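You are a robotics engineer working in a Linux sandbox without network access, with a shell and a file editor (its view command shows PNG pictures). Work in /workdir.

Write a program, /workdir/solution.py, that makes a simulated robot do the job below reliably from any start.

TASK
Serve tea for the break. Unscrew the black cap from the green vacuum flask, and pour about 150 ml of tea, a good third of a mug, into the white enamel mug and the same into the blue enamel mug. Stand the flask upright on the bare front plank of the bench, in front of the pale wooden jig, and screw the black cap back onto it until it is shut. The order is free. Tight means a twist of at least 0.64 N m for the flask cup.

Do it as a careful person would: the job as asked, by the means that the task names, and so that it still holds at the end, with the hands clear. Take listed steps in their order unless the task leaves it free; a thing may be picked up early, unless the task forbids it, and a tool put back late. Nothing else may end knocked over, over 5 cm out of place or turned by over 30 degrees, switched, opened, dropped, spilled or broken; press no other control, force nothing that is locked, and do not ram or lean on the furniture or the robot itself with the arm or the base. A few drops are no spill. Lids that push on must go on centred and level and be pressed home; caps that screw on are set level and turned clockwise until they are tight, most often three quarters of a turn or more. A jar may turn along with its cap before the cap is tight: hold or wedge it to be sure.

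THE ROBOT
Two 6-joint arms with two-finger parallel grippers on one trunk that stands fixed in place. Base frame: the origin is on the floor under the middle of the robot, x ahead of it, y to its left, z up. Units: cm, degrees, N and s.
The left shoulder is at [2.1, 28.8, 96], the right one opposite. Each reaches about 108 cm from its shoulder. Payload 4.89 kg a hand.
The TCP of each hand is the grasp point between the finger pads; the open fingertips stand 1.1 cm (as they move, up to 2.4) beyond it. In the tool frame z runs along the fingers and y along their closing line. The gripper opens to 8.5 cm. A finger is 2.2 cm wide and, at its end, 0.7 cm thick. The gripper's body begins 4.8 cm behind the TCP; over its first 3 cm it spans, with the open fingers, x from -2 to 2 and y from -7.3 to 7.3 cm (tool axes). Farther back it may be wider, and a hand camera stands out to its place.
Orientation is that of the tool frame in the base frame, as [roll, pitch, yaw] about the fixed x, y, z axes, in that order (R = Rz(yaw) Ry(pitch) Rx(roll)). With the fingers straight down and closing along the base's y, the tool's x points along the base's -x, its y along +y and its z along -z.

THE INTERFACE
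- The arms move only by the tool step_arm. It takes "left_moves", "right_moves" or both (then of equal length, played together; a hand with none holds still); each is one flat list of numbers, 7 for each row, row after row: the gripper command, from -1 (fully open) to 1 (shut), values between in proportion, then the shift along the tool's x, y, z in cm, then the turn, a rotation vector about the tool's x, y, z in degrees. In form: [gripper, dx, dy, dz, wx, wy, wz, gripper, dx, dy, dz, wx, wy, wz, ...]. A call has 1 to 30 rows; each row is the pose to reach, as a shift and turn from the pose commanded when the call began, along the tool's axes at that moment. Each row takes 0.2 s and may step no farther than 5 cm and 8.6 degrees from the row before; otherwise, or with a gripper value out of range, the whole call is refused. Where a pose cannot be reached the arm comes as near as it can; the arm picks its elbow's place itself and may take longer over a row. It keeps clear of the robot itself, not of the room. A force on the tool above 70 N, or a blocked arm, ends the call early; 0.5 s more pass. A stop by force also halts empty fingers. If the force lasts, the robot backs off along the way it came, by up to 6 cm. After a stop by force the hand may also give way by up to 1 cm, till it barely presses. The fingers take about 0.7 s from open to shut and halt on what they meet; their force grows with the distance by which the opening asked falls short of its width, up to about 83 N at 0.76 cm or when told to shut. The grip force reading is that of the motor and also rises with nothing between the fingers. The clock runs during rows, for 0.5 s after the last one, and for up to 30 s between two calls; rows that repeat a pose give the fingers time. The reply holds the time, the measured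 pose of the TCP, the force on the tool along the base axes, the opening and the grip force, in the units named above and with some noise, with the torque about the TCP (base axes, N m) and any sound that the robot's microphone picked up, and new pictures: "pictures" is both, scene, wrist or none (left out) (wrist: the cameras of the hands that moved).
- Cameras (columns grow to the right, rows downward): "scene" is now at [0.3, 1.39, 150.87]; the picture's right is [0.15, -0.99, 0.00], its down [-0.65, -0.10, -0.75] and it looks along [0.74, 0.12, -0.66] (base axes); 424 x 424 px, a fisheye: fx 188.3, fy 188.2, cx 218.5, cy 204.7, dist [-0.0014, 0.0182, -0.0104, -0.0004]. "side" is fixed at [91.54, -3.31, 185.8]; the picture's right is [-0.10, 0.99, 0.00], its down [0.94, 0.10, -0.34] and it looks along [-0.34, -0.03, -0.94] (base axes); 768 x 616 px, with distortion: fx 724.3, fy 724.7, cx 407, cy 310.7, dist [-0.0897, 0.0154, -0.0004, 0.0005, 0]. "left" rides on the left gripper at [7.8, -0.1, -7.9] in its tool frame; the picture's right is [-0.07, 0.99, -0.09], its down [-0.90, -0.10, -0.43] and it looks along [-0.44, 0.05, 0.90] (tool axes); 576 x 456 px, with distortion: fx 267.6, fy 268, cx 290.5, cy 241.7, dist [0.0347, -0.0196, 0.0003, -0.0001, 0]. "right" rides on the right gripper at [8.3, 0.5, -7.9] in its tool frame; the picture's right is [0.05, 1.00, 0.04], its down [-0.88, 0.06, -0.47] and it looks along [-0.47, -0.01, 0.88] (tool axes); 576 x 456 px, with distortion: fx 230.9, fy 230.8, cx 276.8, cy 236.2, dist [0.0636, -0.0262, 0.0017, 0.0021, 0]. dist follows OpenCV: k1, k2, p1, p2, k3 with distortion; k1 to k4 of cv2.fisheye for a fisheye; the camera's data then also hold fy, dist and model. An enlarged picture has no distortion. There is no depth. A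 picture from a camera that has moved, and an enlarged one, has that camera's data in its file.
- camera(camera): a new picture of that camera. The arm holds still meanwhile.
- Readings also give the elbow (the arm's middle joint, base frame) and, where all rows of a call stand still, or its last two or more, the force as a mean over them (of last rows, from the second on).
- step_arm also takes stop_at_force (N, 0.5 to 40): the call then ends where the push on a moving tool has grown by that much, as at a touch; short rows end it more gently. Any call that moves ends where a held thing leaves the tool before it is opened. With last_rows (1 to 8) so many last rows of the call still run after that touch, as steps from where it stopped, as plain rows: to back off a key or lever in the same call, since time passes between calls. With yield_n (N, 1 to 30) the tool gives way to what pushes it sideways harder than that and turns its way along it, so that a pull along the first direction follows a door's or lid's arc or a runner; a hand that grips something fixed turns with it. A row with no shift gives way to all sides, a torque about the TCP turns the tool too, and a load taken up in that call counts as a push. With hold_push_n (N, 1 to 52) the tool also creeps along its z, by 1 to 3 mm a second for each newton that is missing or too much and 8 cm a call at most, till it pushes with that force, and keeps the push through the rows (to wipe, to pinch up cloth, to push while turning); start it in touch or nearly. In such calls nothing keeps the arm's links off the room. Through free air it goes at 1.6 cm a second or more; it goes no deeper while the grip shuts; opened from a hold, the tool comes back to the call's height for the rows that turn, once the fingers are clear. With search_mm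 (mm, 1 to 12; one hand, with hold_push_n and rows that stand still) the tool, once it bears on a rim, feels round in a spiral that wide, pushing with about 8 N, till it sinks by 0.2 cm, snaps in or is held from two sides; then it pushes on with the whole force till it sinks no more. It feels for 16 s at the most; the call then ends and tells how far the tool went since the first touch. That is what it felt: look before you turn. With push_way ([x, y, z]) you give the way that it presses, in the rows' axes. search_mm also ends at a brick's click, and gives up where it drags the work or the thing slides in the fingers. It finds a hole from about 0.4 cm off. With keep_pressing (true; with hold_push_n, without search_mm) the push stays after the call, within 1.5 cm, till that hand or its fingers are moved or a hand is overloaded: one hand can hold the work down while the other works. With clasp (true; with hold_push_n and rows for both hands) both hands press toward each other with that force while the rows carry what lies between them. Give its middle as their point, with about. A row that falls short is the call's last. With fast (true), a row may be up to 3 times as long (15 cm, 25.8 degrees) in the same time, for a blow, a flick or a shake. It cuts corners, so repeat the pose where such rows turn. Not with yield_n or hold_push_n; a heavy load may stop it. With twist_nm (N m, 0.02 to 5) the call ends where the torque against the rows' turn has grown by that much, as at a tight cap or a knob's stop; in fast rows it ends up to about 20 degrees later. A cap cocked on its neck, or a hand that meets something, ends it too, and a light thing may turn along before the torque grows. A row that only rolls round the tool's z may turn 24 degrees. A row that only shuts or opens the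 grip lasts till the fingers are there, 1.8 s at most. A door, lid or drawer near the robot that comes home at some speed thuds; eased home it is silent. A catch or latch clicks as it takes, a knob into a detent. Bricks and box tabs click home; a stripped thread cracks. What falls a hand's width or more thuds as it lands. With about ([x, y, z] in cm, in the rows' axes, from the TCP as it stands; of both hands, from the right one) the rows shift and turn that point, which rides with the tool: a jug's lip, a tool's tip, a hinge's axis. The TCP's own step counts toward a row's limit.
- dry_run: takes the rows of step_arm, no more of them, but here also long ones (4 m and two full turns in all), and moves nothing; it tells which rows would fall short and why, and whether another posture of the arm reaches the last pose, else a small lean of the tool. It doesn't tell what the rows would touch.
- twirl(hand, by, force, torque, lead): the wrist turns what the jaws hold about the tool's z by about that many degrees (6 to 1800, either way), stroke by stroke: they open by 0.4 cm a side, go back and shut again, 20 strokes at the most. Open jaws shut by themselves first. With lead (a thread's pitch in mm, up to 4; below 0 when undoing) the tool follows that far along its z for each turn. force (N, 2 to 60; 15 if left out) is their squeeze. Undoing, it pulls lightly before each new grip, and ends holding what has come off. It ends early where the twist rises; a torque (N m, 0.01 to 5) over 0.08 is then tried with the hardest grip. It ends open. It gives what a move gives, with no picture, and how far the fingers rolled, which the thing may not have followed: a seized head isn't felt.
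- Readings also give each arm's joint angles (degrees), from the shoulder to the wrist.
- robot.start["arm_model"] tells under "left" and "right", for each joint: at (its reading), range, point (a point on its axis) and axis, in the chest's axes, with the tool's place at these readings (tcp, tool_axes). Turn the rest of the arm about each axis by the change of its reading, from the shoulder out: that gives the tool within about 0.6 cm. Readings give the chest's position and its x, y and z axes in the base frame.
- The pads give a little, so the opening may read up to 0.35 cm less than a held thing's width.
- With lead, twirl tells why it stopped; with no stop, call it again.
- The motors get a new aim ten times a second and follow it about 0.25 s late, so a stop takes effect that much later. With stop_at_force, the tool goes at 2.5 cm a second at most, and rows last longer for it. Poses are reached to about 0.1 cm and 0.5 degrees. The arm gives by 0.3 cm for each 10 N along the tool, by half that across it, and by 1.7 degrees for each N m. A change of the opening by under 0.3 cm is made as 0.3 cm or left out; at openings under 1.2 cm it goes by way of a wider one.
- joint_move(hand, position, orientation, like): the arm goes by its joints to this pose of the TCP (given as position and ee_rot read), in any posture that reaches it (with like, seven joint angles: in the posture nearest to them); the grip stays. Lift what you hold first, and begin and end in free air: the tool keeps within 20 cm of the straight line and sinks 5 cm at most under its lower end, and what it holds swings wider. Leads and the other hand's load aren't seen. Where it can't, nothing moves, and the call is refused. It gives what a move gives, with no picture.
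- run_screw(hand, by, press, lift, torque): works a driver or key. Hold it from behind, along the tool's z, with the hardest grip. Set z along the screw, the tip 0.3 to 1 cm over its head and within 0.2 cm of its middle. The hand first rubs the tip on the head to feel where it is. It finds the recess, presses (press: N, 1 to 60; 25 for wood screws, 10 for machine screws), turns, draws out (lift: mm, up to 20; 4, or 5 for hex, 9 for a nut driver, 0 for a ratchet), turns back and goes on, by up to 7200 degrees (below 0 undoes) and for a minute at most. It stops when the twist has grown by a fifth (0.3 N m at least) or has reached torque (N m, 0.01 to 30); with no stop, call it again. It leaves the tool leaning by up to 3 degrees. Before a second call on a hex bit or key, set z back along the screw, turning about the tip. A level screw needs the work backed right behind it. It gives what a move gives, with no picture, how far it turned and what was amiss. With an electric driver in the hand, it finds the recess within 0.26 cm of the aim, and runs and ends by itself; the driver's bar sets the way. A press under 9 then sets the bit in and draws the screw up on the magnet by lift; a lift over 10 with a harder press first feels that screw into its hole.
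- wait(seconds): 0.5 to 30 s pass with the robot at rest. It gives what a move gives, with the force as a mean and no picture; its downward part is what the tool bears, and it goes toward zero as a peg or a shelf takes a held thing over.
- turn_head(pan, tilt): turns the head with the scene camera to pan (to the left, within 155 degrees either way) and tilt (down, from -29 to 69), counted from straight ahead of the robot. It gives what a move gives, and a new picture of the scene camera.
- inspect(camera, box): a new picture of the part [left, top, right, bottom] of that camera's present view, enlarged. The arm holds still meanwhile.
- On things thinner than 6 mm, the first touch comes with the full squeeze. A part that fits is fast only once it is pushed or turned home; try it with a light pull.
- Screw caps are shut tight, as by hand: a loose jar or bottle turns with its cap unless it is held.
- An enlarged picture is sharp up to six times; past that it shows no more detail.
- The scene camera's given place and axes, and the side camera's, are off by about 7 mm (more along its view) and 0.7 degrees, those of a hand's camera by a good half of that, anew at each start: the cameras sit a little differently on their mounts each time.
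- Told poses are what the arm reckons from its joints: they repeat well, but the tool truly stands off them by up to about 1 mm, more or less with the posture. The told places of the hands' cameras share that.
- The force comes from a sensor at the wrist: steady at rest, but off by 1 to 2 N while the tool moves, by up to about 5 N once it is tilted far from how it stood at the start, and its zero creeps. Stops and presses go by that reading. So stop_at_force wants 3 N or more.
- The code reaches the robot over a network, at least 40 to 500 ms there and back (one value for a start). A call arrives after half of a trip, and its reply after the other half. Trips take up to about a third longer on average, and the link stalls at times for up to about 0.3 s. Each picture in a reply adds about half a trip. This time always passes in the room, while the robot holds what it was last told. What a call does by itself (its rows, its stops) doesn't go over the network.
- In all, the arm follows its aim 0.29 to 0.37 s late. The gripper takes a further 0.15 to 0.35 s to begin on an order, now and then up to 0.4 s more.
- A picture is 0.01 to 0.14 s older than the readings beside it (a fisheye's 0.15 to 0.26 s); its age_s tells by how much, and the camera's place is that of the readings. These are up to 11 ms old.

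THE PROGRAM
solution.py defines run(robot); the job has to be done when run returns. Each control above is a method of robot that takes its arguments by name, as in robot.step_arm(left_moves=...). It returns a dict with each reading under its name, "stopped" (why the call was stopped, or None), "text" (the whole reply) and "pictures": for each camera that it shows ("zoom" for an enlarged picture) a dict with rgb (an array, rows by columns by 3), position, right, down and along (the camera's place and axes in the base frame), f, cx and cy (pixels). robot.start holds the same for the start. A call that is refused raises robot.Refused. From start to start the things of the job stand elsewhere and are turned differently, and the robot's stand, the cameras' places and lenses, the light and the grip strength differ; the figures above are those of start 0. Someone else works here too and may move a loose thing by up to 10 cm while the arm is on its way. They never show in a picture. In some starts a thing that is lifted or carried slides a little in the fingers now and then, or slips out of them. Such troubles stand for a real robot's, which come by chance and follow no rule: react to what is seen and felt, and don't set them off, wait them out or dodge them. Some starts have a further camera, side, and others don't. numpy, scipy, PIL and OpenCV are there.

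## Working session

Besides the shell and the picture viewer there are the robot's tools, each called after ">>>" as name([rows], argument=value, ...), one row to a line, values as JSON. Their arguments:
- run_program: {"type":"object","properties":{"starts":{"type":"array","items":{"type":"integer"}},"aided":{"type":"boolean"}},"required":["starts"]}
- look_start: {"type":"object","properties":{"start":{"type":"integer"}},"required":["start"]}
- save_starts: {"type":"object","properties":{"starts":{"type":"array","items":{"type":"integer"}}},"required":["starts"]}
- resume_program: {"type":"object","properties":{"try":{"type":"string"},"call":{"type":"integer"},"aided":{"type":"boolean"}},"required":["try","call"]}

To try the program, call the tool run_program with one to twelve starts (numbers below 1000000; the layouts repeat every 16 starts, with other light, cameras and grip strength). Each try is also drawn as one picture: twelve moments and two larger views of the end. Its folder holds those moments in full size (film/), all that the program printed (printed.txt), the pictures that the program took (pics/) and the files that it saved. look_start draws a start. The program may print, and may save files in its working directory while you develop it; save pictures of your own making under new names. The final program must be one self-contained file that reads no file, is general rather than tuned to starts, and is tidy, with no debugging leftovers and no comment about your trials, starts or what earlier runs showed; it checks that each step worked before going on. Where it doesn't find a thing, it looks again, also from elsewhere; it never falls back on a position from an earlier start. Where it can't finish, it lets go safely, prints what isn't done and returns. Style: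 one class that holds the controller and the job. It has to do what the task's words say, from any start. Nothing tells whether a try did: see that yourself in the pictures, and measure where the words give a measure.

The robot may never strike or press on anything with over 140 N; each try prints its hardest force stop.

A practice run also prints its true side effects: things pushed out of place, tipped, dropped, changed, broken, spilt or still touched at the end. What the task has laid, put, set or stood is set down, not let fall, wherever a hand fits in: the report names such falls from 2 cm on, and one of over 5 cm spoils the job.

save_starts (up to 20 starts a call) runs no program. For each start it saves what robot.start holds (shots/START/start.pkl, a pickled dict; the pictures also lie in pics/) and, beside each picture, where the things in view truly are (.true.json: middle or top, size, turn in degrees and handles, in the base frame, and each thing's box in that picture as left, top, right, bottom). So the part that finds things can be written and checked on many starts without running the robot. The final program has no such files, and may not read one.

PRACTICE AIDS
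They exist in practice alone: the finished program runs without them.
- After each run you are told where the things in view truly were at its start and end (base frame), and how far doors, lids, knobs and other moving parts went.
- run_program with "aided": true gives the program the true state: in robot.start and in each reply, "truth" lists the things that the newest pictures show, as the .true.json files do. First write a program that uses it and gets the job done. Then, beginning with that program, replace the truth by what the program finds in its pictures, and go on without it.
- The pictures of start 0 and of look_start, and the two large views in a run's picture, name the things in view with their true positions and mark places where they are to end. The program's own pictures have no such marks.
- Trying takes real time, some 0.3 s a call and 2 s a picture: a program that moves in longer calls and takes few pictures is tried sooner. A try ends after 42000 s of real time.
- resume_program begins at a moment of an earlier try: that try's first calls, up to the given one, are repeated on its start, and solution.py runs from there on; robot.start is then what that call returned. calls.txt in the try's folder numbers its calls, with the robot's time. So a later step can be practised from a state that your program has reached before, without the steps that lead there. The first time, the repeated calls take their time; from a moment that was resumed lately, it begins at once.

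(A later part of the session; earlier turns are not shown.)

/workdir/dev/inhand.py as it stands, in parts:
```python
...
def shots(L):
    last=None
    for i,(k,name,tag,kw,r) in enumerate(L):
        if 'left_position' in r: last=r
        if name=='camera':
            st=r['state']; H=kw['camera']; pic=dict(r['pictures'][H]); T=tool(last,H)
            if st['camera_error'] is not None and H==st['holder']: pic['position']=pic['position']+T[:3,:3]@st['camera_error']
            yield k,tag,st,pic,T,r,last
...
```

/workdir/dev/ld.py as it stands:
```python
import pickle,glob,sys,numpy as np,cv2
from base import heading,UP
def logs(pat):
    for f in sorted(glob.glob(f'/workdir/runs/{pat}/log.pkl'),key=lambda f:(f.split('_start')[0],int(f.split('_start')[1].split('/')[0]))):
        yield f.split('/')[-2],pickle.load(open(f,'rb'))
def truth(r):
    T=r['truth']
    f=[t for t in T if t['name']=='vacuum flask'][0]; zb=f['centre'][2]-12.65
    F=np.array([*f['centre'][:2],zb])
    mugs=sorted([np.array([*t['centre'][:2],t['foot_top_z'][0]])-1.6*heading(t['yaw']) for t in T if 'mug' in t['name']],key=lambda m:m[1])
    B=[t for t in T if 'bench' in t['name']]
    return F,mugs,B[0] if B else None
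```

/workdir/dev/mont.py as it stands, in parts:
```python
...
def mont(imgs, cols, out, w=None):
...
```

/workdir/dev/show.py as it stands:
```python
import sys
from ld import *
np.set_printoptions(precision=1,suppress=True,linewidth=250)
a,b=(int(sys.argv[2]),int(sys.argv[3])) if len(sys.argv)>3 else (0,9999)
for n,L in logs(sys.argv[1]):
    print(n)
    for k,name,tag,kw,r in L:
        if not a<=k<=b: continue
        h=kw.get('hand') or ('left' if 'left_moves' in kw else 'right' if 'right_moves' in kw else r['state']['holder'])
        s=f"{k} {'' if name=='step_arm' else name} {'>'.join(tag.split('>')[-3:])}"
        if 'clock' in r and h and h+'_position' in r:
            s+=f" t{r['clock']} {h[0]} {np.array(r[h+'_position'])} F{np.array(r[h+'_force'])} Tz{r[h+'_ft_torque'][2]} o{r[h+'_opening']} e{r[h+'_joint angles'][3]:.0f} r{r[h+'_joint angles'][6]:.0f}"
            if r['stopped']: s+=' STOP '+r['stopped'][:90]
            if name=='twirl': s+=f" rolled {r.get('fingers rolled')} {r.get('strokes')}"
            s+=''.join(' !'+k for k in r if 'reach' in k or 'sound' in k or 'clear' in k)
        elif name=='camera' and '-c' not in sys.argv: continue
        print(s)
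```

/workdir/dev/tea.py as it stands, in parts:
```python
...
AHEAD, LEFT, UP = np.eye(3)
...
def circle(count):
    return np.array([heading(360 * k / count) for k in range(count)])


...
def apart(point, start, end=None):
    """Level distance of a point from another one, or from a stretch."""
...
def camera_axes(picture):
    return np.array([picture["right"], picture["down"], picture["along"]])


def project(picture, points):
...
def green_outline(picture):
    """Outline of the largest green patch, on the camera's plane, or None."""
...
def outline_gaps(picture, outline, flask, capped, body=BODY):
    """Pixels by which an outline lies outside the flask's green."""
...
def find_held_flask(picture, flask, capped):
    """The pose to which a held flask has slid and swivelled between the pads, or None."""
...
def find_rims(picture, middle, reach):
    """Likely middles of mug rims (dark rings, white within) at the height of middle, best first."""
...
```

>>> run_program(starts=[32,34,40,44,45,46,47,48,49,50,51,52], aided=true)

```text
start 32: the program ran to its end; ended at 408 s after 160 calls; force stops 0; side effects: flask tipped; picture: runs/016_start32/film.png
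truly, at the start (base frame, cm): vacuum flask middle [83.7, -4.8, 89.3], turned 156.0 degrees; enamel mug middle [75.6, 9.1, 80.6], turned -100.0 degrees; enamel mug middle [73.0, -34.7, 80.6], turned -171.0 degrees; bare bench front top [81.2, -0.8, 76.6], turned -89.0 degrees; flask cup middle [83.7, -4.8, 99.8], turned 156.0 degrees
truly, at the end (base frame, cm): vacuum flask middle [90.1, -20.3, 80.6], turned 78.0 degrees; enamel mug middle [75.6, 9.1, 80.6], turned -100.0 degrees; enamel mug middle [73.0, -34.7, 80.6], turned -171.0 degrees; bare bench front top [81.2, -0.8, 76.6], turned -89.0 degrees; raffia tie middle [94.2, -4.0, 76.8]; raffia tie middle [97.5, -7.8, 77.1]; raffia tie middle [97.4, -6.5, 77.1]; raffia tie middle [97.4, -7.9, 76.8]; raffia tie middle [98.2, -5.5, 76.8]; raffia tie middle [99.0, -6.6, 77.1]; raffia tie middle [99.5, -7.1, 77.0]; raffia tie middle [99.0, -1.5, 76.8]; raffia tie middle [99.9, -3.6, 76.8]; raffia tie middle [101.1, -7.6, 76.8]; flask cup middle [100.7, -23.1, 80.7], turned -104.0 degrees; red-marked batten middle [108.3, -5.2, 83.7], turned -89.0 degrees
Trouble: the flask could not be stood on the plank.
Trouble: the left hand cannot reach its aim.
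Trouble: the cap does not come off.
Trouble: the flask is not seen standing on the plank.
Not done: fill the left mug, fill the right mug, screw the cap on tight, stand the flask on the plank.

start 34: the program ran to its end; ended at 255 s after 123 calls; force stops 0; side effects: none; picture: runs/016_start34/film.png
truly, at the start (base frame, cm): vacuum flask middle [83.3, 12.0, 89.5], turned 142.0 degrees; enamel mug middle [93.8, 23.6, 80.9], turned 160.0 degrees; enamel mug middle [90.7, -18.6, 80.9], turned -21.0 degrees; bare bench front top [87.1, -2.6, 76.9], turned -94.0 degrees; flask cup middle [83.3, 12.0, 100.2], turned -139.0 degrees
truly, at the end (base frame, cm): vacuum flask middle [82.6, -1.8, 89.5], turned 112.0 degrees; enamel mug middle [93.8, 23.6, 80.9], turned 160.0 degrees; enamel mug middle [90.7, -18.6, 80.9], turned -21.0 degrees; bare bench front top [87.1, -2.6, 76.9], turned -94.0 degrees; flask cup middle [82.6, -1.8, 100.1], turned 124.0 degrees; raffia tie middle [96.7, -8.0, 77.1]; raffia tie middle [100.7, -6.8, 77.1]; raffia tie middle [102.7, -10.6, 77.4]; raffia tie middle [102.5, -10.8, 77.1]; raffia tie middle [104.8, -4.9, 77.1]; raffia tie middle [103.7, -8.7, 77.1]; raffia tie middle [101.5, -13.9, 77.4]; raffia tie middle [104.5, -9.2, 77.5]; raffia tie middle [105.6, -7.1, 77.1]; raffia tie middle [106.2, -10.8, 77.1]
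The left mug holds about 150 ml.
The right mug holds about 150 ml.
Tea is served.

start 40: the program ran to its end; ended at 345 s after 181 calls; force stops 0; side effects: none; picture: runs/016_start40/film.png
truly, at the start (base frame, cm): vacuum flask middle [91.7, -16.2, 89.0], turned -91.0 degrees; enamel mug middle [92.4, 16.3, 80.4], turned 156.0 degrees; enamel mug middle [79.7, -48.2, 80.4], turned 171.0 degrees; bare bench front top [90.1, -8.5, 76.4], turned -93.0 degrees
truly, at the end (base frame, cm): vacuum flask middle [87.5, 0.0, 89.0], turned -91.0 degrees; enamel mug middle [92.4, 16.3, 80.4], turned 156.0 degrees; enamel mug middle [79.7, -48.2, 80.4], turned 171.0 degrees; bare bench front top [90.1, -8.5, 76.4], turned -93.0 degrees; flask cup middle [87.5, 0.0, 99.6], turned -8.0 degrees; raffia tie middle [104.7, -13.4, 76.6]; raffia tie middle [104.3, -16.6, 76.8]; raffia tie middle [105.9, -16.7, 76.6]; raffia tie middle [106.4, -15.9, 76.9]; raffia tie middle [106.9, -14.4, 76.6]; raffia tie middle [107.9, -10.5, 76.6]; raffia tie middle [107.3, -16.9, 77.0]; raffia tie middle [108.7, -12.6, 76.6]; raffia tie middle [109.3, -15.0, 77.0]; raffia tie middle [109.4, -16.4, 76.6]; red-marked batten middle [116.9, -14.7, 83.5], turned -93.0 degrees
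The right mug holds about 150 ml.
The left mug holds about 150 ml.
Tea is served.

start 44: the program ran to its end; ended at 180 s after 104 calls; force stops 0; side effects: none; picture: runs/016_start44/film.png
truly, at the start (base frame, cm): vacuum flask middle [73.6, 17.5, 89.2], turned 170.0 degrees; enamel mug middle [81.3, 39.4, 80.5], turned 111.0 degrees; enamel mug middle [78.2, -16.0, 80.5], turned 11.0 degrees; bare bench front top [83.4, 1.6, 76.6], turned -91.0 degrees; flask cup middle [73.6, 17.5, 99.7], turned 170.0 degrees
truly, at the end (base frame, cm): vacuum flask middle [79.4, -0.1, 89.2], turned 156.0 degrees; enamel mug middle [81.3, 39.4, 80.5], turned 111.0 degrees; enamel mug middle [78.2, -16.0, 80.5], turned 11.0 degrees; bare bench front top [83.4, 1.6, 76.6], turned -91.0 degrees; raffia tie middle [97.7, -2.7, 76.8]; raffia tie middle [98.5, -5.6, 77.0]; flask cup middle [76.9, -28.2, 79.9], turned -81.0 degrees; raffia tie middle [99.4, -6.1, 76.8]; raffia tie middle [100.3, -3.7, 76.8]; raffia tie middle [101.2, 0.2, 76.8]; raffia tie middle [100.5, -5.9, 77.2]; raffia tie middle [102.1, -1.9, 76.8]; raffia tie middle [101.8, -5.3, 77.0]; raffia tie middle [102.0, -5.2, 77.2]; raffia tie middle [102.9, -5.6, 76.8]
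The left mug holds about 150 ml.
The right mug holds about 150 ml.
Trouble: the right hand was stopped: stopped in row 13 (right hand): the held thing left the tool; the commanded pose is now the measured one.
Not done: screw the cap on tight.

start 45: the program ran to its end; ended at 291 s after 147 calls; force stops 0; side effects: none; picture: runs/016_start45/film.png
truly, at the start (base frame, cm): vacuum flask middle [83.1, 16.0, 90.0], turned -115.0 degrees; enamel mug middle [82.1, 54.2, 81.3], turned -128.0 degrees; enamel mug middle [81.5, -18.8, 81.3], turned 83.0 degrees; bare bench front top [83.1, 13.1, 77.3], turned -83.0 degrees
truly, at the end (base frame, cm): vacuum flask middle [80.8, -1.9, 90.0], turned -132.0 degrees; enamel mug middle [82.1, 54.2, 81.3], turned -128.0 degrees; enamel mug middle [81.5, -18.8, 81.3], turned 83.0 degrees; bare bench front top [83.1, 13.1, 77.3], turned -83.0 degrees; flask cup middle [80.8, -1.9, 100.5], turned -111.0 degrees; raffia tie middle [97.2, 5.6, 77.7]; raffia tie middle [98.7, 10.8, 77.5]; raffia tie middle [100.3, 5.2, 77.9]; raffia tie middle [100.2, 6.6, 77.6]; raffia tie middle [100.5, 8.5, 77.9]; raffia tie middle [100.5, 10.0, 77.5]; raffia tie middle [101.0, 13.9, 77.5]; raffia tie middle [102.1, 12.0, 77.5]; raffia tie middle [103.3, 8.0, 77.7]; raffia tie middle [103.4, 8.4, 77.5]; red-marked batten middle [110.5, 11.2, 84.4], turned -83.0 degrees
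The left mug holds about 150 ml.
The right mug holds about 150 ml.
Tea is served.

start 46: the program ran to its end; ended at 122 s after 57 calls; force stops 1, the hardest at 72 N; side effects: flask tipped; mug was pushed out of place; picture: runs/016_start46/film.png
truly, at the start (base frame, cm): vacuum flask middle [85.1, -1.7, 88.8], turned 0.0 degrees; enamel mug middle [87.0, 12.9, 80.1], turned 98.0 degrees; enamel mug middle [86.1, -40.9, 80.1], turned 6.0 degrees; bare bench front top [80.7, -1.7, 76.2], turned -88.0 degrees
truly, at the end (base frame, cm): vacuum flask middle [92.0, -1.1, 80.1], turned 116.0 degrees; enamel mug middle [93.4, 22.3, 80.4], turned 94.0 degrees; enamel mug middle [86.1, -40.9, 80.1], turned 6.0 degrees; bare bench front top [80.7, -1.7, 76.2], turned -88.0 degrees; raffia tie middle [96.6, -4.4, 76.4]; raffia tie middle [96.7, -5.1, 76.5]; flask cup middle [101.9, 3.5, 80.2], turned 115.0 degrees; raffia tie middle [97.9, -8.2, 76.4]; raffia tie middle [98.6, -5.9, 76.4]; raffia tie middle [99.0, -2.1, 76.4]; raffia tie middle [99.2, -7.5, 76.7]; raffia tie middle [99.7, -6.8, 76.6]; raffia tie middle [99.9, -4.1, 76.4]; red-marked batten middle [107.9, -5.7, 83.2], turned -88.0 degrees; raffia tie middle [101.1, -7.5, 76.6]; raffia tie middle [101.1, -7.6, 76.4]
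Trouble: the left hand was stopped: stopped in row 12 (right hand): the force on the tool passed its limit at 72 N (the readings are from after the stop); the commanded pose is now the measured one.
Trouble: the flask could not be stood on the plank.
Not done: unscrew the cap, fill the left mug, fill the right mug, screw the cap on tight, stand the flask on the plank.

start 47: the program ran to its end; ended at 419 s after 253 calls; force stops 0; side effects: none; picture: runs/016_start47/film.png
truly, at the start (base frame, cm): vacuum flask middle [87.1, -4.3, 89.0], turned 134.0 degrees; enamel mug middle [87.6, 19.4, 80.4], turned -16.0 degrees; enamel mug middle [86.5, -23.3, 80.4], turned 81.0 degrees; bare bench front top [84.1, -0.9, 76.4], turned -92.0 degrees
truly, at the end (base frame, cm): vacuum flask middle [80.2, -7.8, 89.0], turned 120.0 degrees; enamel mug middle [87.6, 19.4, 80.4], turned -16.0 degrees; enamel mug middle [86.5, -23.3, 80.4], turned 81.0 degrees; bare bench front top [84.1, -0.9, 76.4], turned -92.0 degrees; flask cup middle [80.2, -7.8, 99.6], turned -126.0 degrees; raffia tie middle [98.0, -5.0, 76.6]; raffia tie middle [99.7, -7.3, 77.0]; raffia tie middle [100.0, -8.8, 76.6]; raffia tie middle [100.9, -6.5, 76.6]; raffia tie middle [101.9, -2.6, 76.6]; raffia tie middle [101.9, -8.3, 76.9]; raffia tie middle [102.3, -8.0, 76.9]; raffia tie middle [102.8, -4.7, 76.6]; raffia tie middle [103.1, -7.1, 77.0]; raffia tie middle [103.5, -8.4, 76.6]; red-marked batten middle [111.0, -6.6, 83.5], turned -92.0 degrees
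The left mug holds about 150 ml.
Trouble: the flask could not be brought to the right mug.
Not done: fill the right mug.

start 48: the program ran to its end; ended at 133 s after 69 calls; force stops 0; side effects: none; picture: runs/016_start48/film.png
truly, at the start (base frame, cm): vacuum flask middle [83.7, -4.8, 89.3], turned 156.0 degrees; enamel mug middle [75.6, 9.1, 80.6], turned -100.0 degrees; enamel mug middle [73.0, -34.7, 80.6], turned -171.0 degrees; bare bench front top [81.2, -0.8, 76.6], turned -89.0 degrees; flask cup middle [83.7, -4.8, 99.8], turned 156.0 degrees
truly, at the end (base frame, cm): vacuum flask middle [79.2, -6.0, 89.3], turned 153.0 degrees; enamel mug middle [75.6, 9.1, 80.6], turned -100.0 degrees; enamel mug middle [73.0, -34.7, 80.6], turned -171.0 degrees; bare bench front top [81.2, -0.8, 76.6], turned -89.0 degrees; raffia tie middle [94.1, -4.0, 76.8]; raffia tie middle [97.1, -6.4, 77.2]; raffia tie middle [97.3, -7.7, 77.1]; raffia tie middle [97.5, -7.9, 76.8]; raffia tie middle [98.3, -5.5, 76.8]; raffia tie middle [99.1, -1.6, 76.8]; raffia tie middle [98.9, -6.6, 77.2]; raffia tie middle [100.0, -3.7, 76.8]; raffia tie middle [99.6, -7.1, 77.0]; raffia tie middle [101.0, -7.4, 76.8]; flask cup middle [79.3, -60.1, 79.9], turned -115.0 degrees; red-marked batten middle [108.3, -5.2, 83.7], turned -89.0 degrees
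Trouble: the right hand cannot reach its aim.
Not done: unscrew the cap, fill the left mug, fill the right mug, screw the cap on tight.

start 49: the program ran to its end; ended at 221 s after 108 calls; force stops 0; side effects: none; picture: runs/016_start49/film.png
truly, at the start (base frame, cm): vacuum flask middle [75.4, 17.3, 88.7], turned 18.0 degrees; enamel mug middle [79.8, 37.3, 80.0], turned -176.0 degrees; enamel mug middle [76.1, -3.7, 80.0], turned -84.0 degrees; bare bench front top [80.9, 5.6, 76.0], turned -89.0 degrees; flask cup middle [75.4, 17.3, 99.2], turned 18.0 degrees
truly, at the end (base frame, cm): vacuum flask middle [75.3, 16.3, 88.7], turned 7.0 degrees; enamel mug middle [79.8, 37.3, 80.0], turned -176.0 degrees; enamel mug middle [76.1, -3.7, 80.0], turned -84.0 degrees; bare bench front top [80.9, 5.6, 76.0], turned -89.0 degrees; flask cup middle [75.3, 16.3, 99.2], turned 99.0 degrees; raffia tie middle [92.1, -2.1, 76.3]; raffia tie middle [95.9, 1.9, 76.2]; raffia tie middle [98.9, 4.8, 76.2]; raffia tie middle [97.2, -0.7, 76.5]; raffia tie middle [98.1, 0.9, 76.2]; raffia tie middle [97.2, -1.5, 76.2]; raffia tie middle [99.8, 2.8, 76.2]; raffia tie middle [98.0, -1.2, 76.6]; raffia tie middle [99.5, -0.6, 76.5]
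The left mug holds about 150 ml.
The right mug holds about 150 ml.
Tea is served.

start 50: the program ran to its end; ended at 211 s after 103 calls; force stops 0; side effects: none; picture: runs/016_start50/film.png
truly, at the start (base frame, cm): vacuum flask middle [83.3, 12.0, 89.5], turned 142.0 degrees; enamel mug middle [93.8, 23.6, 80.9], turned 160.0 degrees; enamel mug middle [90.7, -18.6, 80.9], turned -21.0 degrees; bare bench front top [87.1, -2.6, 76.9], turned -94.0 degrees; flask cup middle [83.3, 12.0, 100.2], turned -139.0 degrees
truly, at the end (base frame, cm): vacuum flask middle [82.0, -1.7, 89.5], turned 120.0 degrees; enamel mug middle [93.8, 23.6, 80.9], turned 160.0 degrees; enamel mug middle [90.7, -18.6, 80.9], turned -21.0 degrees; bare bench front top [87.1, -2.6, 76.9], turned -94.0 degrees; flask cup middle [82.0, -1.7, 100.1], turned 135.0 degrees; raffia tie middle [96.7, -8.0, 77.1]; raffia tie middle [100.7, -6.8, 77.1]; raffia tie middle [102.7, -10.6, 77.4]; raffia tie middle [102.5, -10.8, 77.1]; raffia tie middle [104.8, -4.9, 77.1]; raffia tie middle [103.7, -8.7, 77.1]; raffia tie middle [101.5, -13.9, 77.4]; raffia tie middle [104.5, -9.2, 77.5]; raffia tie middle [105.6, -7.1, 77.1]; raffia tie middle [106.2, -10.8, 77.1]
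The left mug holds about 150 ml.
The right mug holds about 150 ml.
Tea is served.

start 51: the program ran to its end; ended at 243 s after 110 calls; force stops 0; side effects: none; picture: runs/016_start51/film.png
truly, at the start (base frame, cm): vacuum flask middle [73.4, 1.6, 89.7], turned 79.0 degrees; enamel mug middle [89.1, 37.2, 81.1], turned 129.0 degrees; enamel mug middle [85.5, -19.1, 81.1], turned 46.0 degrees; bare bench front top [82.4, -1.0, 77.1], turned -90.0 degrees; flask cup middle [73.4, 1.6, 100.3], turned 125.0 degrees
truly, at the end (base frame, cm): vacuum flask middle [79.6, -3.8, 89.7], turned 67.0 degrees; enamel mug middle [89.1, 37.2, 81.1], turned 129.0 degrees; enamel mug middle [85.5, -19.1, 81.1], turned 46.0 degrees; bare bench front top [82.4, -1.0, 77.1], turned -90.0 degrees; flask cup middle [79.6, -3.8, 100.3], turned -151.0 degrees; raffia tie middle [95.4, -4.6, 77.3]; raffia tie middle [96.6, -8.2, 77.7]; raffia tie middle [96.8, -7.8, 77.5]; raffia tie middle [98.5, -8.4, 77.3]; raffia tie middle [99.4, -6.1, 77.3]; raffia tie middle [99.0, -7.9, 77.7]; raffia tie middle [100.2, -2.2, 77.3]; raffia tie middle [101.1, -4.3, 77.3]; raffia tie middle [100.5, -10.4, 77.6]; raffia tie middle [102.0, -8.0, 77.3]; red-marked batten middle [109.4, -6.0, 84.2], turned -90.0 degrees
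The left mug holds about 150 ml.
The right mug holds about 150 ml.
Tea is served.

start 52: the program ran to its end; ended at 356 s after 226 calls; force stops 0; side effects: none; picture: runs/016_start52/film.png
truly, at the start (base frame, cm): vacuum flask middle [79.0, -15.3, 90.4], turned -125.0 degrees; enamel mug middle [80.9, 23.7, 81.8], turned -169.0 degrees; enamel mug middle [84.5, -45.4, 81.8], turned 114.0 degrees; bare bench front top [86.3, -9.8, 77.8], turned -96.0 degrees; flask cup middle [79.0, -15.3, 101.0], turned -125.0 degrees
truly, at the end (base frame, cm): vacuum flask middle [84.2, 5.8, 90.4], turned -129.0 degrees; enamel mug middle [80.9, 23.7, 81.8], turned -169.0 degrees; enamel mug middle [84.5, -45.4, 81.8], turned 114.0 degrees; bare bench front top [86.3, -9.8, 77.8], turned -96.0 degrees; flask cup middle [84.2, 5.8, 101.0], turned -84.0 degrees; raffia tie middle [101.1, -15.4, 78.0]; raffia tie middle [103.9, -12.8, 78.0]; raffia tie middle [102.7, -16.6, 78.0]; raffia tie middle [101.5, -18.9, 78.0]; raffia tie middle [102.1, -18.4, 78.4]; raffia tie middle [101.1, -19.9, 78.2]; raffia tie middle [103.1, -17.7, 78.4]; raffia tie middle [104.6, -15.0, 78.0]; raffia tie middle [104.5, -18.4, 78.3]; raffia tie middle [105.1, -18.8, 78.0]; red-marked batten middle [112.6, -17.6, 84.9], turned -96.0 degrees
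Trouble: the flask could not be brought to the right mug.
The left mug holds about 150 ml.
Not done: fill the right mug.
```

```bash
cd /workdir/dev; sed -i 's/\[:900\]/[:int(sys.argv[2]) if len(sys.argv)>2 else 900]/' ev.py; sed -i "s/elif r\['stopped'\] and 'lower' not in tag: out.append(f\"STOP {k} {short} {r\['stopped'\]\[:100\]}\")/elif r['stopped'] and 'lower' not in tag and 'unscrew>probe' not in tag or 'left the' in str(r['stopped']): out.append(f\"STOP {k} {short} {r['stopped'].split(':')[1][:45]}\")/" ev.py; python3 ev.py '016_*' 1100
```

```text
016_start32 left t408 w687 e1 slide 63 lean>guide [-0.4 -0.  -0.1]; slide 65 lean>guide [-0.5  0.   0.2]; !91 left hand out of reach, approa ; capslide 103 tighten>move [-0.   0.  -0.9] 1; slide 104 recap>tighten [-0.6 -0.   0.5]; tw85 the force on the tool changed by as much as was asked; the commanded pose is now the measured one; tw9 the grip shut on nothing; slide 107 recap>unscrew [ 0.5  0.2 -0.2]; slide 108 unscrew>probe [-0.4 -0.2  0.2]; STOP 112 unscrew>set_grip  the held thing left the tool; the commanded ; slide 119 unscrew>set_grip [ 0.2 -0.1  0.2]; slide 129 unscrew>probe [-0.1 -0.   0.3]; slide 131 unscrew>move [0.4 0.  0.2]; slide 138 unscrew>move [ 0.8 -0.   0.1]; slide 145 unscrew>move [-0.3  0.   0.2]; slide 156 carry>guide [-0.3 -0.   0.1]; FLASK 159 stand_flask>move [89.5, -19.7, 81.6]->[90.1, -20.3, 80.6]
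016_start34 left t254 w425 e31 slide 80 carry>guide [-0.5  0.   0. ]; regrip; SEARCH 108 None; capslide 109 tighten>set_grip [ 0.1  0.3 -0.4] 0; capslide 110 tighten>move [-0.  -0.1  0.3] 0; slide 111 recap>tighten [-0.1 -0.  -0.3]; tw374
016_start40 right t344 w620 e25 slide 30 carry>guide [-0.6 -0.  -0.1]; slide 37 carry>guide [-0.7 -0.   0. ]; regrip; slide 57 carry>guide [-0.4  0.   0. ]; slide 94 lean>guide [-0.5  0.  -0.1]; regrip; slide 120 carry>guide [-0.4 -0.1 -0.1]; slide 128 lean>guide [-0.8  0.1  0.1]; regrip; slide 158 carry>guide [-0.3 -0.   0.1]; SEARCH 166 None; capslide 167 tighten>set_grip [ 0.2  0.  -0.4] 0; capslide 168 tighten>move [-0.3 -0.1  0.1] 0; tw359; slide 176 lower>probe [-0.1  0.  -0.3]
016_start44 left t180 w298 e32 slide 75 carry>guide [-0.4  0.   0. ]; capslide 92 seat_cap>move [ 6.6  3.  21.7] 0; STOP 92 seat_cap>move  the held thing left the tool; the commanded ; capslide 94 clear_capper>move [ -7.3 -23.9  11.3] 0
016_start45 left t290 w473 e27 slide 56 lean>guide [-0.5 -0.   0. ]; regrip; slide 80 lean>guide [-0.4 -0.1 -0. ]; slide 94 lean>guide [-0.6  0.  -0. ]; regrip; tw366
016_start46 right t121 w186 e32 slide 47 rest_cap>move [-1.1 -0.3  3.3]; STOP 47 rest_cap>move  the force on the tool passed its limit at 72; MUG 48 clear_capper>set_grip [[87.0, 12.9, 80.1], [86.1, -40.9, 80.1]]->[[93.4, 22.3, 80.4], [86.1, -40.9, 80.1]]; slide 48 clear_capper>set_grip [-8.6  8.9 10.4]; capslide 48 clear_capper>set_grip [  8.1 -17.6  17.1] 89; slide 49 clear_capper>move [-0.1  0.5 -0.1]; capslide 49 clear_capper>move [ 20.7 -14.7   7.7] 89; slide 50 carry>guide [ 0.8 -4.4  0.8]; slide 52 carry>guide [-1.9  0.   0.2]; slide 54 carry>guide [-4.1  0.   0.4]; slide 56 carry>guide [-9.4 -0.1  0.8]
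016_start47 left t418 w679 e28 SEARCH 238 stopped in row 3 (right hand): it sank and bears again, or is held from two sides; the commanded pose is now the measured one; capslide 240 tighten>move [ 0.3 -0.   0. ] 1; tw355
016_start48 left t133 w209 e34 capslide 68 stand_flask>move [ -7.4 -22.8  29.8] 0
016_start49 left t220 w350 e28 slide 96 recap>tighten [-0.  -0.  -0.3]; tw360
016_start50 left t211 w341 e28 slide 91 recap>tighten [-0.1 -0.  -0.4]; tw370
016_start51 left t242 w408 e26 SEARCH 95 stopped in row 3 (right hand): it sank and bears again, or is held from two sides; the commanded pose is now the measured one; tw345
016_start52 right t356 w620 e29 tw364
```

```bash
cd /workdir/dev && python3 show.py 016_start46 33 48 | cut -c1-200; python3 show.py 016_start50 33 52 | cut -c1-200;  python3 show.py 016_start48 36 62 | cut -c1-200
```

```text
016_start46
33  bring>lower>probe t51.8 r [76.5 -0.  89.2] F[-0.8 -0.8 -3.3] Tz0.0 o7.28 e90 r-0 STOP stopped in row 6 (right hand): the force on the tool changed by as much as was asked; the 
35  attempt>uncap>move t58.2 l [ 76.7   0.  105.2] F[0.5 0.8 1.3] Tz0.01 o8.52 e32 r46
36  attempt>uncap>probe t61.6 l [76.6  0.  99.3] F[0.2 0.2 0.1] Tz0.02 o8.52 e42 r46
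37  uncap>unscrew>set_grip t64.0 l [76.7  0.  99.3] F[ 0.2 -0.4  0.6] Tz0.0 o7.36 e42 r46
38  attempt>uncap>unscrew t68.6 l [76.5  0.1 99.4] F[-4.1  1.  -0.3] Tz-0.02 o7.36 e42 r132
39  uncap>unscrew>probe t71.1 l [76.6  0.1 99.8] F[-2.6  0.6 -1.5] Tz-0.01 o7.36 e41 r132 STOP stopped in row 8 (left hand): the force on the tool changed by as much as was asked; the c
40  uncap>unscrew>set_grip t72.7 l [76.7  0.1 99.9] F[-0.3  0.2  0.8] Tz0.0 o8.52 e42 r131
41  uncap>unscrew>move t79.7 l [76.8  0.  99.8] F[0.1 0.5 1.2] Tz-0.01 o8.52 e41 r-24
42  uncap>unscrew>move t81.5 l [76.7  0.1 99.8] F[0.4 0.  0. ] Tz0.0 o8.52 e41 r-29
43  uncap>unscrew>set_grip t83.9 l [76.7 -0.  99.9] F[ 0.  -1.1  3.2] Tz-0.03 o7.2 e41 r-29
44  attempt>uncap>unscrew t90.9 l [ 76.7   0.  100. ] F[-2.3 -3.2  5.2] Tz-0.01 o7.2 e40 r126
45  attempt>uncap>unscrew t92.7 l [ 76.7   0.  100. ] F[-2.8 -3.9  4.3] Tz0.0 o7.2 e40 r131
46  uncap>unscrew>probe t95.3 l [ 76.7   0.  100.7] F[ -1.3  -2.9 -10.1] Tz-0.05 o7.2 e39 r131
47  uncap>rest_cap>move t98.7 l [ 76.1  13.2 105.2] F[-0.8 -0.4  2. ] Tz-0.04 o6.84 e53 r119 STOP stopped in row 12 (right hand): the force on the tool passed its limit at 72 N (the readin
48  attempt>clear_capper>set_grip t100.2 l [ 76.1  12.9 104.7] F[1.4 0.1 1.1] Tz-0.01 o8.52 e54 r119
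016_start50
33  bring>lower>probe t46.1 l [79.2 -6.  90. ] F[ 0.8 -1.6 -6.3] Tz0.21 o7.29 e78 r-1 STOP stopped in row 7 (left hand): the force on the tool changed by as much as was asked; the c
35  attempt>uncap>move t51.8 r [ 79.1  -6.1 106. ] F[-0.2  0.4  0.6] Tz-0.01 o8.52 e34 r44
36  attempt>uncap>probe t55.0 r [79.1 -6.1 99.9] F[ 0.1 -0.4  0.8] Tz0.02 o8.52 e44 r44
37  uncap>unscrew>set_grip t57.3 r [ 79.1  -6.1 100. ] F[-0.8 -0.3  1.3] Tz0.01 o7.41 e44 r44
38  attempt>uncap>unscrew t63.9 r [ 79.1  -6.  100.2] F[ 0.7 -1.4 -2.6] Tz-0.02 o7.35 e44 r-93
39  uncap>unscrew>probe t66.0 r [ 79.2  -6.  100.7] F[-0.9 -0.2 -3.6] Tz0.01 o7.35 e44 r-93 STOP stopped in row 7 (right hand): the force on the tool changed by as much as was asked; the 
40  uncap>unscrew>set_grip t67.5 r [ 79.1  -6.  100.7] F[0.1 0.3 0.7] Tz-0.01 o8.52 e43 r-93
41  uncap>unscrew>move t74.3 r [ 79.2  -5.9 100.6] F[ 0.1 -0.1  0.5] Tz-0.01 o8.52 e43 r61
42  uncap>unscrew>move t76.0 r [ 79.2  -5.9 100.6] F[-0.2  0.3  0.6] Tz0.01 o8.52 e43 r67
43  uncap>unscrew>set_grip t78.2 r [ 79.2  -5.9 100.7] F[-0.4 -1.7  3.2] Tz-0.01 o7.35 e42 r67
44  attempt>uncap>unscrew t85.0 r [ 79.2  -5.9 100.8] F[-0.5 -2.6  6.1] Tz-0.04 o7.35 e42 r-88
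45  attempt>uncap>unscrew t86.7 r [ 79.2  -5.8 100.8] F[-1.9 -2.3  6.1] Tz-0.01 o7.35 e42 r-93
46  uncap>unscrew>probe t89.1 r [ 79.2  -5.8 102.1] F[-1.  -0.6 -0.8] Tz-0.01 o7.35 e40 r-93
47  uncap>rest_cap>move t94.4 r [ 79.3 -42.   82.9] F[-0.3  0.2  0. ] Tz0.03 o7.35 e79 r-120
48  rest_cap>lower>probe t96.2 r [ 79.2 -41.9  80.5] F[-0.6  0.2  0.2] Tz0.01 o7.35 e80 r-120
49  rest_cap>lower>probe t98.1 r [ 79.3 -41.9  80.2] F[-0.4  0.   1.8] Tz0.01 o7.35 e80 r-120 STOP stopped in row 6 (right hand): the force on the tool changed by as much as was asked; the 
50  face_mug>carry>guide t99.8 l [79.1 -6.  91.6] F[ 0.8 -2.1 -9.5] Tz0.17 o7.29 e78 r0
52  face_mug>carry>guide t102.2 l [82.5  3.6 91.6] F[ 0.3 -1.8 -9.2] Tz0.22 o7.29 e80 r1
016_start48
36  attempt>uncap>probe t49.4 r [79.2 -6.  99.6] F[ 0.3 -0.2  0.2] Tz0.02 o8.52 e44 r43
37  uncap>unscrew>set_grip t51.3 r [79.3 -6.  99.7] F[-0.3 -0.9  2.3] Tz0.01 o7.36 e44 r43
38  attempt>uncap>unscrew t57.9 r [79.3 -6.  99.9] F[ 0.1 -0.8 -0.5] Tz-0.01 o7.28 e44 r-93
39  uncap>unscrew>probe t59.9 r [ 79.3  -6.  100.3] F[ 1.3 -0.4 -3. ] Tz0.03 o7.24 e44 r-93 STOP stopped in row 7 (right hand): the force on the tool changed by as much as was asked; the 
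40  uncap>unscrew>set_grip t61.3 r [ 79.2  -6.  100.3] F[ 0.2 -0.4  0.5] Tz0.01 o8.52 e43 r-93
41  uncap>unscrew>move t68.0 r [ 79.2  -6.  100.1] F[ 0.  -0.2  0.1] Tz0.03 o8.52 e43 r61
42  uncap>unscrew>move t69.6 r [ 79.2  -6.  100.1] F[ 0.5 -0.1  0.3] Tz0.01 o8.52 e43 r67
43  uncap>unscrew>set_grip t71.7 r [ 79.2  -6.  100.1] F[0.2 0.3 0.8] Tz0.0 o7.4 e43 r67
44  attempt>uncap>unscrew t78.5 r [ 79.2  -6.  100.3] F[ 1.1 -1.5  0.7] Tz0.01 o7.36 e45 r-88
45  attempt>uncap>unscrew t80.0 r [ 79.2  -6.  100.3] F[ 3.6 -0.3  0.7] Tz0.0 o7.36 e45 r-93
46  uncap>unscrew>probe t82.2 r [ 79.2  -6.  100.9] F[ 2.1 -0.3 -2.5] Tz0.01 o7.33 e44 r-93 STOP stopped in row 8 (right hand): the force on the tool changed by as much as was asked; the 
47  uncap>unscrew>set_grip t83.5 r [ 79.2  -6.  100.9] F[0.1 0.1 0.1] Tz0.01 o8.52 e43 r-93
48  uncap>unscrew>move t90.3 r [ 79.2  -5.9 100.6] F[ 0.1  0.  -0.1] Tz0.0 o8.52 e42 r62
49  uncap>unscrew>move t91.8 r [ 79.1  -5.9 100.6] F[ 0.4 -0.7 -0.1] Tz0.01 o8.52 e42 r67
50  uncap>unscrew>set_grip t94.0 r [ 79.2  -5.9 100.6] F[-0.5 -0.7  2.6] Tz0.02 o7.45 e42 r67
51  attempt>uncap>unscrew t100.7 r [ 79.2  -6.  100.8] F[ 0.5 -1.3  3.3] Tz-0.01 o7.4 e43 r-88
52  attempt>uncap>unscrew t102.2 r [ 79.2  -6.  100.8] F[ 1.5 -0.8  4.1] Tz-0.01 o7.4 e42 r-93
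53  uncap>unscrew>probe t104.6 r [ 79.2  -6.  102.1] F[ 0.  -0.3 -0.4] Tz0.0 o7.4 e40 r-93
54  uncap>rest_cap>move t110.9 r [ 79.4 -59.9  83.5] F[-3.5  4.2 22.5] Tz-0.1 o7.33 e74 r-134
55  uncap>rest_cap>move t111.9 r [ 79.4 -59.9  83.5] F[ 4.2  8.1 34.4] Tz0.11 o7.33 e74 r-134
56  uncap>rest_cap>move t112.8 r [ 79.4 -59.9  83.3] F[ 7.4 11.4 44.3] Tz0.26 o7.33 e76 r-135
57  attempt>clear_capper>set_grip t115.3 r [ 79.5 -60.1  83.3] F[ 0.2  0.3 -0.3] Tz0.02 o8.52 e75 r-135
58  attempt>clear_capper>move t121.5 r [ 59.8 -75.1 111. ] F[-0.1 -0.5 -0.1] Tz0.0 o8.52 e74 r-154
59  attempt>clear_capper>move t122.4 r [ 59.5 -75.1 112.5] F[ 0.2 -0.5  0. ] Tz0.0 o8.52 e75 r-155
60  bring>carry>guide t123.8 l [79.3 -6.  91.3] F[ 1.6 -3.6 -0.6] Tz0.33 o7.21 e78 r0
62  bring>carry>guide t125.0 l [79.2 -6.  91.3] F[ 1.9 -3.3 -0.2] Tz0.28 o7.21 e78 r-0
```

```bash
cd /workdir/dev && python3 show.py 016_start32 56 104 | cut -c1-150 | awk 'NR<16 || NR>26'; python3 inhand.py 016_start32 | awk '$1>=56 && $1<=82'
```

```text
016_start32
56  rest_cap>lower>probe t114.0 r [ 79.3 -57.9  79.8] F[0.5 0.3 1.9] Tz0.01 o7.31 e76 r-133 STOP stopped in row 6 (right hand): the force on the tool 
57  face_mug>carry>guide t115.1 l [80.1 -8.2 91.3] F[-1.1  1.5 -8.2] Tz-0.16 o7.2 e74 r-0
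59  face_mug>carry>guide t118.0 l [72.9 -4.  91.3] F[-0.7  1.6 -7.5] Tz-0.35 o7.2 e63 r7
61  face_mug>lean>guide t120.6 l [72.7 -4.7 91.7] F[-0.8  1.6 -7.7] Tz-0.32 o7.2 e55 r43
63  serve>lean>guide t124.0 l [73.3 -2.  87.1] F[-1.5  1.7 -7.7] Tz-0.21 o7.2 e93 r66
65  bring>lean>guide t129.6 l [73.3 -3.8 93.4] F[-0.7  1.1 -7.3] Tz-0.25 o7.2 e45 r28
67  bring>carry>guide t132.7 l [78.2 -6.1 93.5] F[-1.1  1.6 -7.4] Tz-0.16 o7.2 e67 r-1
69  bring>carry>guide t134.9 l [78.2 -6.1 92.2] F[-1.2  1.1 -7.4] Tz-0.08 o7.2 e67 r-1
71  bring>carry>guide t137.6 l [78.1 -6.1 93.6] F[-0.5  1.  -7.3] Tz-0.11 o7.2 e66 r-1
73  bring>carry>guide t138.7 l [78.2 -6.1 93.5] F[-1.   1.  -7.6] Tz-0.08 o7.2 e66 r-1
75  bring>lower>probe t140.4 l [78.2 -6.1 92.4] F[-1.1  1.  -7.3] Tz-0.07 o7.2 e66 r-1
76  bring>lower>probe t143.1 l [78.2 -6.1 91. ] F[-1.2  1.4 -7.1] Tz-0.11 o7.2 e67 r-1
78  bring>carry>guide t145.8 l [78.2 -6.1 93.6] F[-1.2  1.6 -7.9] Tz-0.17 o7.2 e66 r-1
80  bring>carry>guide t147.0 l [78.2 -6.2 93.5] F[-1.5  1.  -7.3] Tz-0.05 o7.2 e66 r-1
100  recap>seat_cap>move t175.7 r [ 78.2 -18.1 106.9] F[ 0.3 -1.4  0.4] Tz0.0 o7.29 e51 r-102
101  seat_cap>lower>probe t179.2 r [ 78.3 -18.1 100.7] F[-0.4  0.1  1.7] Tz0.01 o7.29 e59 r-102 STOP stopped in row 14 (right hand): the force on the 
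102  recap>tighten>set_grip t180.5 r [ 78.3 -18.1 100.7] F[-0.1  0.5  1.2] Tz0.0 o8.49 e59 r-102
103  recap>tighten>move t181.8 r [ 78.2 -18.1  99.5] F[-0.5  0.1  7. ] Tz-0.04 o8.51 e60 r-102
104 twirl attempt>recap>tighten t225.2 r [ 77.7 -19.1 102.4] F[-1.7 -3.1  3.7] Tz0.17 o8.56 e58 r-25 STOP the force on the tool changed by as much as 
58 carry>guide true [-0.02 -0.01 -0.08] tilt -0 seen [ 0.03  0.09 -0.02] 0.3 top [0.1  0.09]
60 carry>guide true [-0.05  0.03 -0.12] tilt -0 seen [-0.    0.07 -0.01] 0.5 top [0.12 0.07]
62 lean>guide true [ 0.01 -0.01 -0.11] tilt -0 seen [ 0.06  0.05 -0.03] 0.1 top [0.07 0.05]
64 lean>guide true [-0.21  0.01 -0.45] tilt 0 seen [ 0.32 -0.   -2.21] -15.4 top [-2.96 -0.  ]
66 lean>guide true [0.01 0.   1.33] tilt 1 seen [0.12 0.01 0.33] -1.3 top [-0.16  0.01]
68 carry>guide true [0.08 0.08 1.35] tilt 2 seen [0.17 0.   1.37] -1.5 top [-0.17  0.  ]
70 carry>guide true [-0.14  0.01 -0.1 ] tilt -0 seen [ 0.01 -0.01 -1.39] 0.0 top [ 0.01 -0.01]
72 carry>guide true [-0.11 -0.    1.39] tilt -0 seen [-0.02 -0.02  0.22] 0.3 top [ 0.04 -0.02]
74 carry>guide true [-0.1   0.02  1.31] tilt 1 seen [-0.06 -0.02  0.03] 0.2 top [-0.02 -0.02]
77 stand_flask>bring true [-0.1   0.07  1.31] tilt 1 seen [-0.02 -0.01 -0.01] 0.0 top [-0.   -0.01]
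79 carry>guide true [-0.09  0.02  1.3 ] tilt 1 seen [-0.1  -0.02  0.36] 0.5 top [ 0.   -0.02]
81 carry>guide true [-0.14  0.    1.38] tilt -0 seen [-0.02  0.    0.01] -0.0 top [-0.02  0.  ]
```

```bash
cd /workdir/dev && python3 show.py 016_start47 68 100 -c | cut -c1-110; python3 show.py 016_start52 56 72 -c| cut -c1-110
```

```text
016_start47
68  bring>lower>probe t130.2 l [ 80.8 -10.   89.5] F[ 1.3 -2.1 -6. ] Tz0.21 o7.25 e70 r-0 STOP stopped in row 
69 camera stand_flask>bring>snapshot
70  face_mug>stand_flask>set_grip t131.9 l [ 80.8 -10.   89.5] F[ 1.4 -2.1 -1.2] Tz0.22 o8.51 e70 r-0
71  face_mug>stand_flask>move t134.9 l [68.5 -3.4 90.7] F[ 0.5 -2.5 -1.1] Tz0.33 o8.51 e99 r-0
72  face_mug>look_around>move t136.4 l [ 68.4  -3.4 100.7] F[ 0.7 -2.4 -1.9] Tz0.28 o8.51 e95 r-0
73  face_mug>look_around>move t141.9 l [ 52.2  55.  101.5] F[ 1.  -2.  -1.4] Tz0.36 o8.51 e138 r-10
74 turn_head face_mug>look_around>survey t143.1 l [ 52.2  55.  101.5] F[ 1.2 -2.  -1.6] Tz0.37 o8.51 e138 r-10
75 inspect look_around>survey>zoom
76 inspect look_around>survey>zoom
77 inspect look_around>survey>zoom
78 inspect look_around>survey>zoom
79 inspect look_around>survey>zoom
80 inspect look_around>survey>zoom
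81  face_mug>take_flask>move t150.5 l [65.8 -1.9 93.1] F[ 1.  -2.2 -1.4] Tz0.26 o8.51 e104 r-0
82 camera take_flask>sight_flask>snapshot
83  face_mug>take_flask>move t152.4 l [74.5 -6.6 90.9] F[ 0.9 -2.3 -1.5] Tz0.27 o8.51 e86 r-0
84 camera take_flask>sight_flask>snapshot
85  face_mug>take_flask>move t155.1 l [ 81.  -10.1  89.7] F[ 0.8 -2.  -1.5] Tz0.22 o8.51 e70 r0
86 camera take_flask>sight_flask>snapshot
87  face_mug>take_flask>set_grip t157.6 l [ 81.  -10.1  89.7] F[ 0.8  0.6 -1.3] Tz0.24 o7.25 e69 r0
88  face_mug>carry>guide t159.3 l [ 81.  -10.1  91.2] F[ 0.6 -2.2 -8.5] Tz0.29 o7.25 e69 r0
89 camera carry>guide>snapshot
90  face_mug>carry>guide t161.4 l [79.1 -0.8 91.4] F[ 0.6 -2.4 -8.1] Tz0.39 o7.25 e78 r2
91 camera carry>guide>snapshot
92  face_mug>carry>guide t163.6 l [77.4  7.8 91.2] F[ 0.4 -2.  -8.7] Tz0.35 o7.25 e92 r1
93 camera carry>guide>snapshot
94  face_mug>lean>guide t166.4 l [76.9  7.2 91.6] F[ 0.5 -1.6 -7.8] Tz0.27 o7.25 e86 r25
95 camera lean>guide>snapshot
96  serve>lean>guide t169.9 l [78.6  9.5 87. ] F[ 1.  -1.7 -7.7] Tz0.12 o7.25 e94 r64
97 camera lean>guide>snapshot
98  serve>lean>guide t171.4 l [78.6  9.5 87. ] F[ 1.1 -2.1 -7.4] Tz0.14 o7.25 e94 r65
99 camera lean>guide>snapshot
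100  face_mug>lean>guide t174.8 l [76.9  7.2 91.6] F[ 0.4 -1.9 -8.8] Tz0.32 o7.25 e86 r25
016_start52
56  rest_cap>lower>probe t114.5 l [86.9 46.  81. ] F[ 0.1 -0.4  1.1] Tz0.02 o7.4 e61 r98 STOP stopped in row 7
57  face_mug>carry>guide t115.7 r [79.5  7.9 92.3] F[ 0.4 -1.3 -7.3] Tz0.2 o7.36 e75 r-0
58 camera carry>guide>snapshot
59  face_mug>carry>guide t120.3 r [ 79.7 -25.1  92.3] F[-0.9 -0.2 -7.3] Tz0.06 o7.36 e100 r1
60 camera carry>guide>snapshot
61  face_mug>carry>guide t122.3 r [ 79.7 -34.   92.3] F[-1.2 -0.5 -7. ] Tz0.13 o7.36 e104 r-0
62 camera carry>guide>snapshot
63  face_mug>lean>guide t125.1 r [ 77.8 -32.9  92.7] F[-1.1 -0.5 -7.8] Tz0.07 o7.36 e101 r20
64 camera lean>guide>snapshot
65  bring>lean>guide t127.8 r [ 78.2 -33.9  92.3] F[-1.1  0.2 -7.5] Tz0.04 o7.36 e107 r0
66 camera lean>guide>snapshot
67  bring>carry>guide t129.4 r [ 81.5 -29.9  92.3] F[-0.9 -1.1 -7.6] Tz0.15 o7.36 e101 r-1
68 camera carry>guide>snapshot
69  bring>lower>probe t131.0 r [ 81.5 -30.   91.2] F[-1.2 -0.8 -7.2] Tz0.15 o7.36 e101 r-1
70  bring>lower>probe t133.0 r [ 81.5 -30.   90.8] F[-1.  -0.6 -5.1] Tz0.13 o7.36 e101 r-1 STOP stopped in row
71 camera stand_flask>bring>snapshot
72  face_mug>stand_flask>set_grip t134.3 r [ 81.5 -30.   90.8] F[-0.8 -0.7 -0.8] Tz0.08 o8.48 e101 r-1
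```

```bash
cd /workdir/dev && cat mont.py; cat > v4.py <<'E'
# python3 v4.py RUN:call ... -> hand pictures with outline + mugs
from inhand import *
from mont import mont
ims=[]
for a in sys.argv[1:]:
  run,calls=a.split(':')
  for n,L in logs(run):
    for k,tag,st,pic,T,r,last in shots(L):
        if str(k) not in calls.split(','): continue
        im=pic['rgb'][...,::-1].copy()
        if st['hold'] is not None:
            fl=T@np.linalg.inv(st['hold']); e=find_held_flask(pic,fl,st['capped'])
            o=green_outline(pic); P=project(pic,pic['position']+np.c_[o,np.ones(len(o))]@camera_axes(pic))
            g=outline_gaps(pic,o,e if e is not None else fl,st['capped'])
            for p,gg in zip(P,g): cv2.circle(im,(int(p[0]),int(p[1])),1,(0,255,255) if abs(gg)<2 else (0,0,255) if gg>0 else (255,0,255),-1)
        for nm,m in st['mugs'].items():
            for p in project(pic,m+UP*8+circle(12)*4.3): cv2.circle(im,(int(np.clip(p[0],-9,999)),int(np.clip(p[1],-9,999))),1,(0,0,255),-1)
            if apart(m,pic['position'])<42: print(n,k,nm,m,find_rims(pic,m+UP*8,12))
        ims.append(im)
mont(ims,min(3,len(ims)),'m1.png',480)
E
python3 show.py 016_start47 56 66 -c | cut -c1-80; python3 v4.py 016_start32:64,70 016_start52:64 016_start47:62
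```

```text
import sys, numpy as np, cv2
def mont(imgs, cols, out, w=None):
    if w:
        imgs=[cv2.resize(i,(w,int(i.shape[0]*w/i.shape[1])),interpolation=cv2.INTER_AREA if w<i.shape[1] else cv2.INTER_CUBIC) for i in imgs]
    H=max(i.shape[0] for i in imgs); W=max(i.shape[1] for i in imgs)
    rows=(len(imgs)+cols-1)//cols
    M=np.zeros((rows*H,cols*W,3),np.uint8)
    for k,i in enumerate(imgs):
        M[k//cols*H:k//cols*H+i.shape[0],k%cols*W:k%cols*W+i.shape[1]]=i
    cv2.imwrite(out,M)
if __name__=='__main__':
    out=sys.argv[1]; cols=int(sys.argv[2]); w=int(sys.argv[3])
    ims=[]
    for f in sys.argv[4:]:
        i=cv2.imread(f); cv2.putText(i,f[-28:],(3,14),0,0.45,(0,255,255),1); ims.append(i)
    mont(ims,cols,out,w or None)
016_start47
56  rest_cap>lower>probe t117.1 r [ 79.5 -48.   79.5] F[-0.2  0.4  0.7] Tz0.0 o7
57  face_mug>carry>guide t118.3 l [80.9 -8.  91. ] F[ 0.5 -1.9 -8.6] Tz0.25 o7.2
58 camera carry>guide>snapshot
59  face_mug>carry>guide t119.7 l [79.5 -6.6 91. ] F[ 0.1 -2.4 -8.3] Tz0.35 o7.2
60 camera carry>guide>snapshot
61  face_mug>lean>guide t122.6 l [78.8 -7.3 91.4] F[ 0.  -2.5 -8.1] Tz0.36 o7.25
62 camera lean>guide>snapshot
63  bring>lean>guide t125.3 l [79.7 -6.8 91.1] F[ 1.  -2.3 -8.2] Tz0.29 o7.25 e7
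64 camera lean>guide>snapshot
65  bring>carry>guide t126.8 l [ 80.8 -10.   91. ] F[ 0.8 -1.5 -8.2] Tz0.18 o7.2
66 camera carry>guide>snapshot
016_start32 64 left [75.88 10.35 76.71] []
016_start32 70 right [ 75.03 -34.7   76.71] []
016_start32 70 left [75.88 10.35 76.71] []
016_start52 64 right [ 85.02 -46.73  77.78] []
016_start47 62 right [ 86.12 -24.52  76.51] []
016_start47 62 left [91.29  1.86 76.51] []
```

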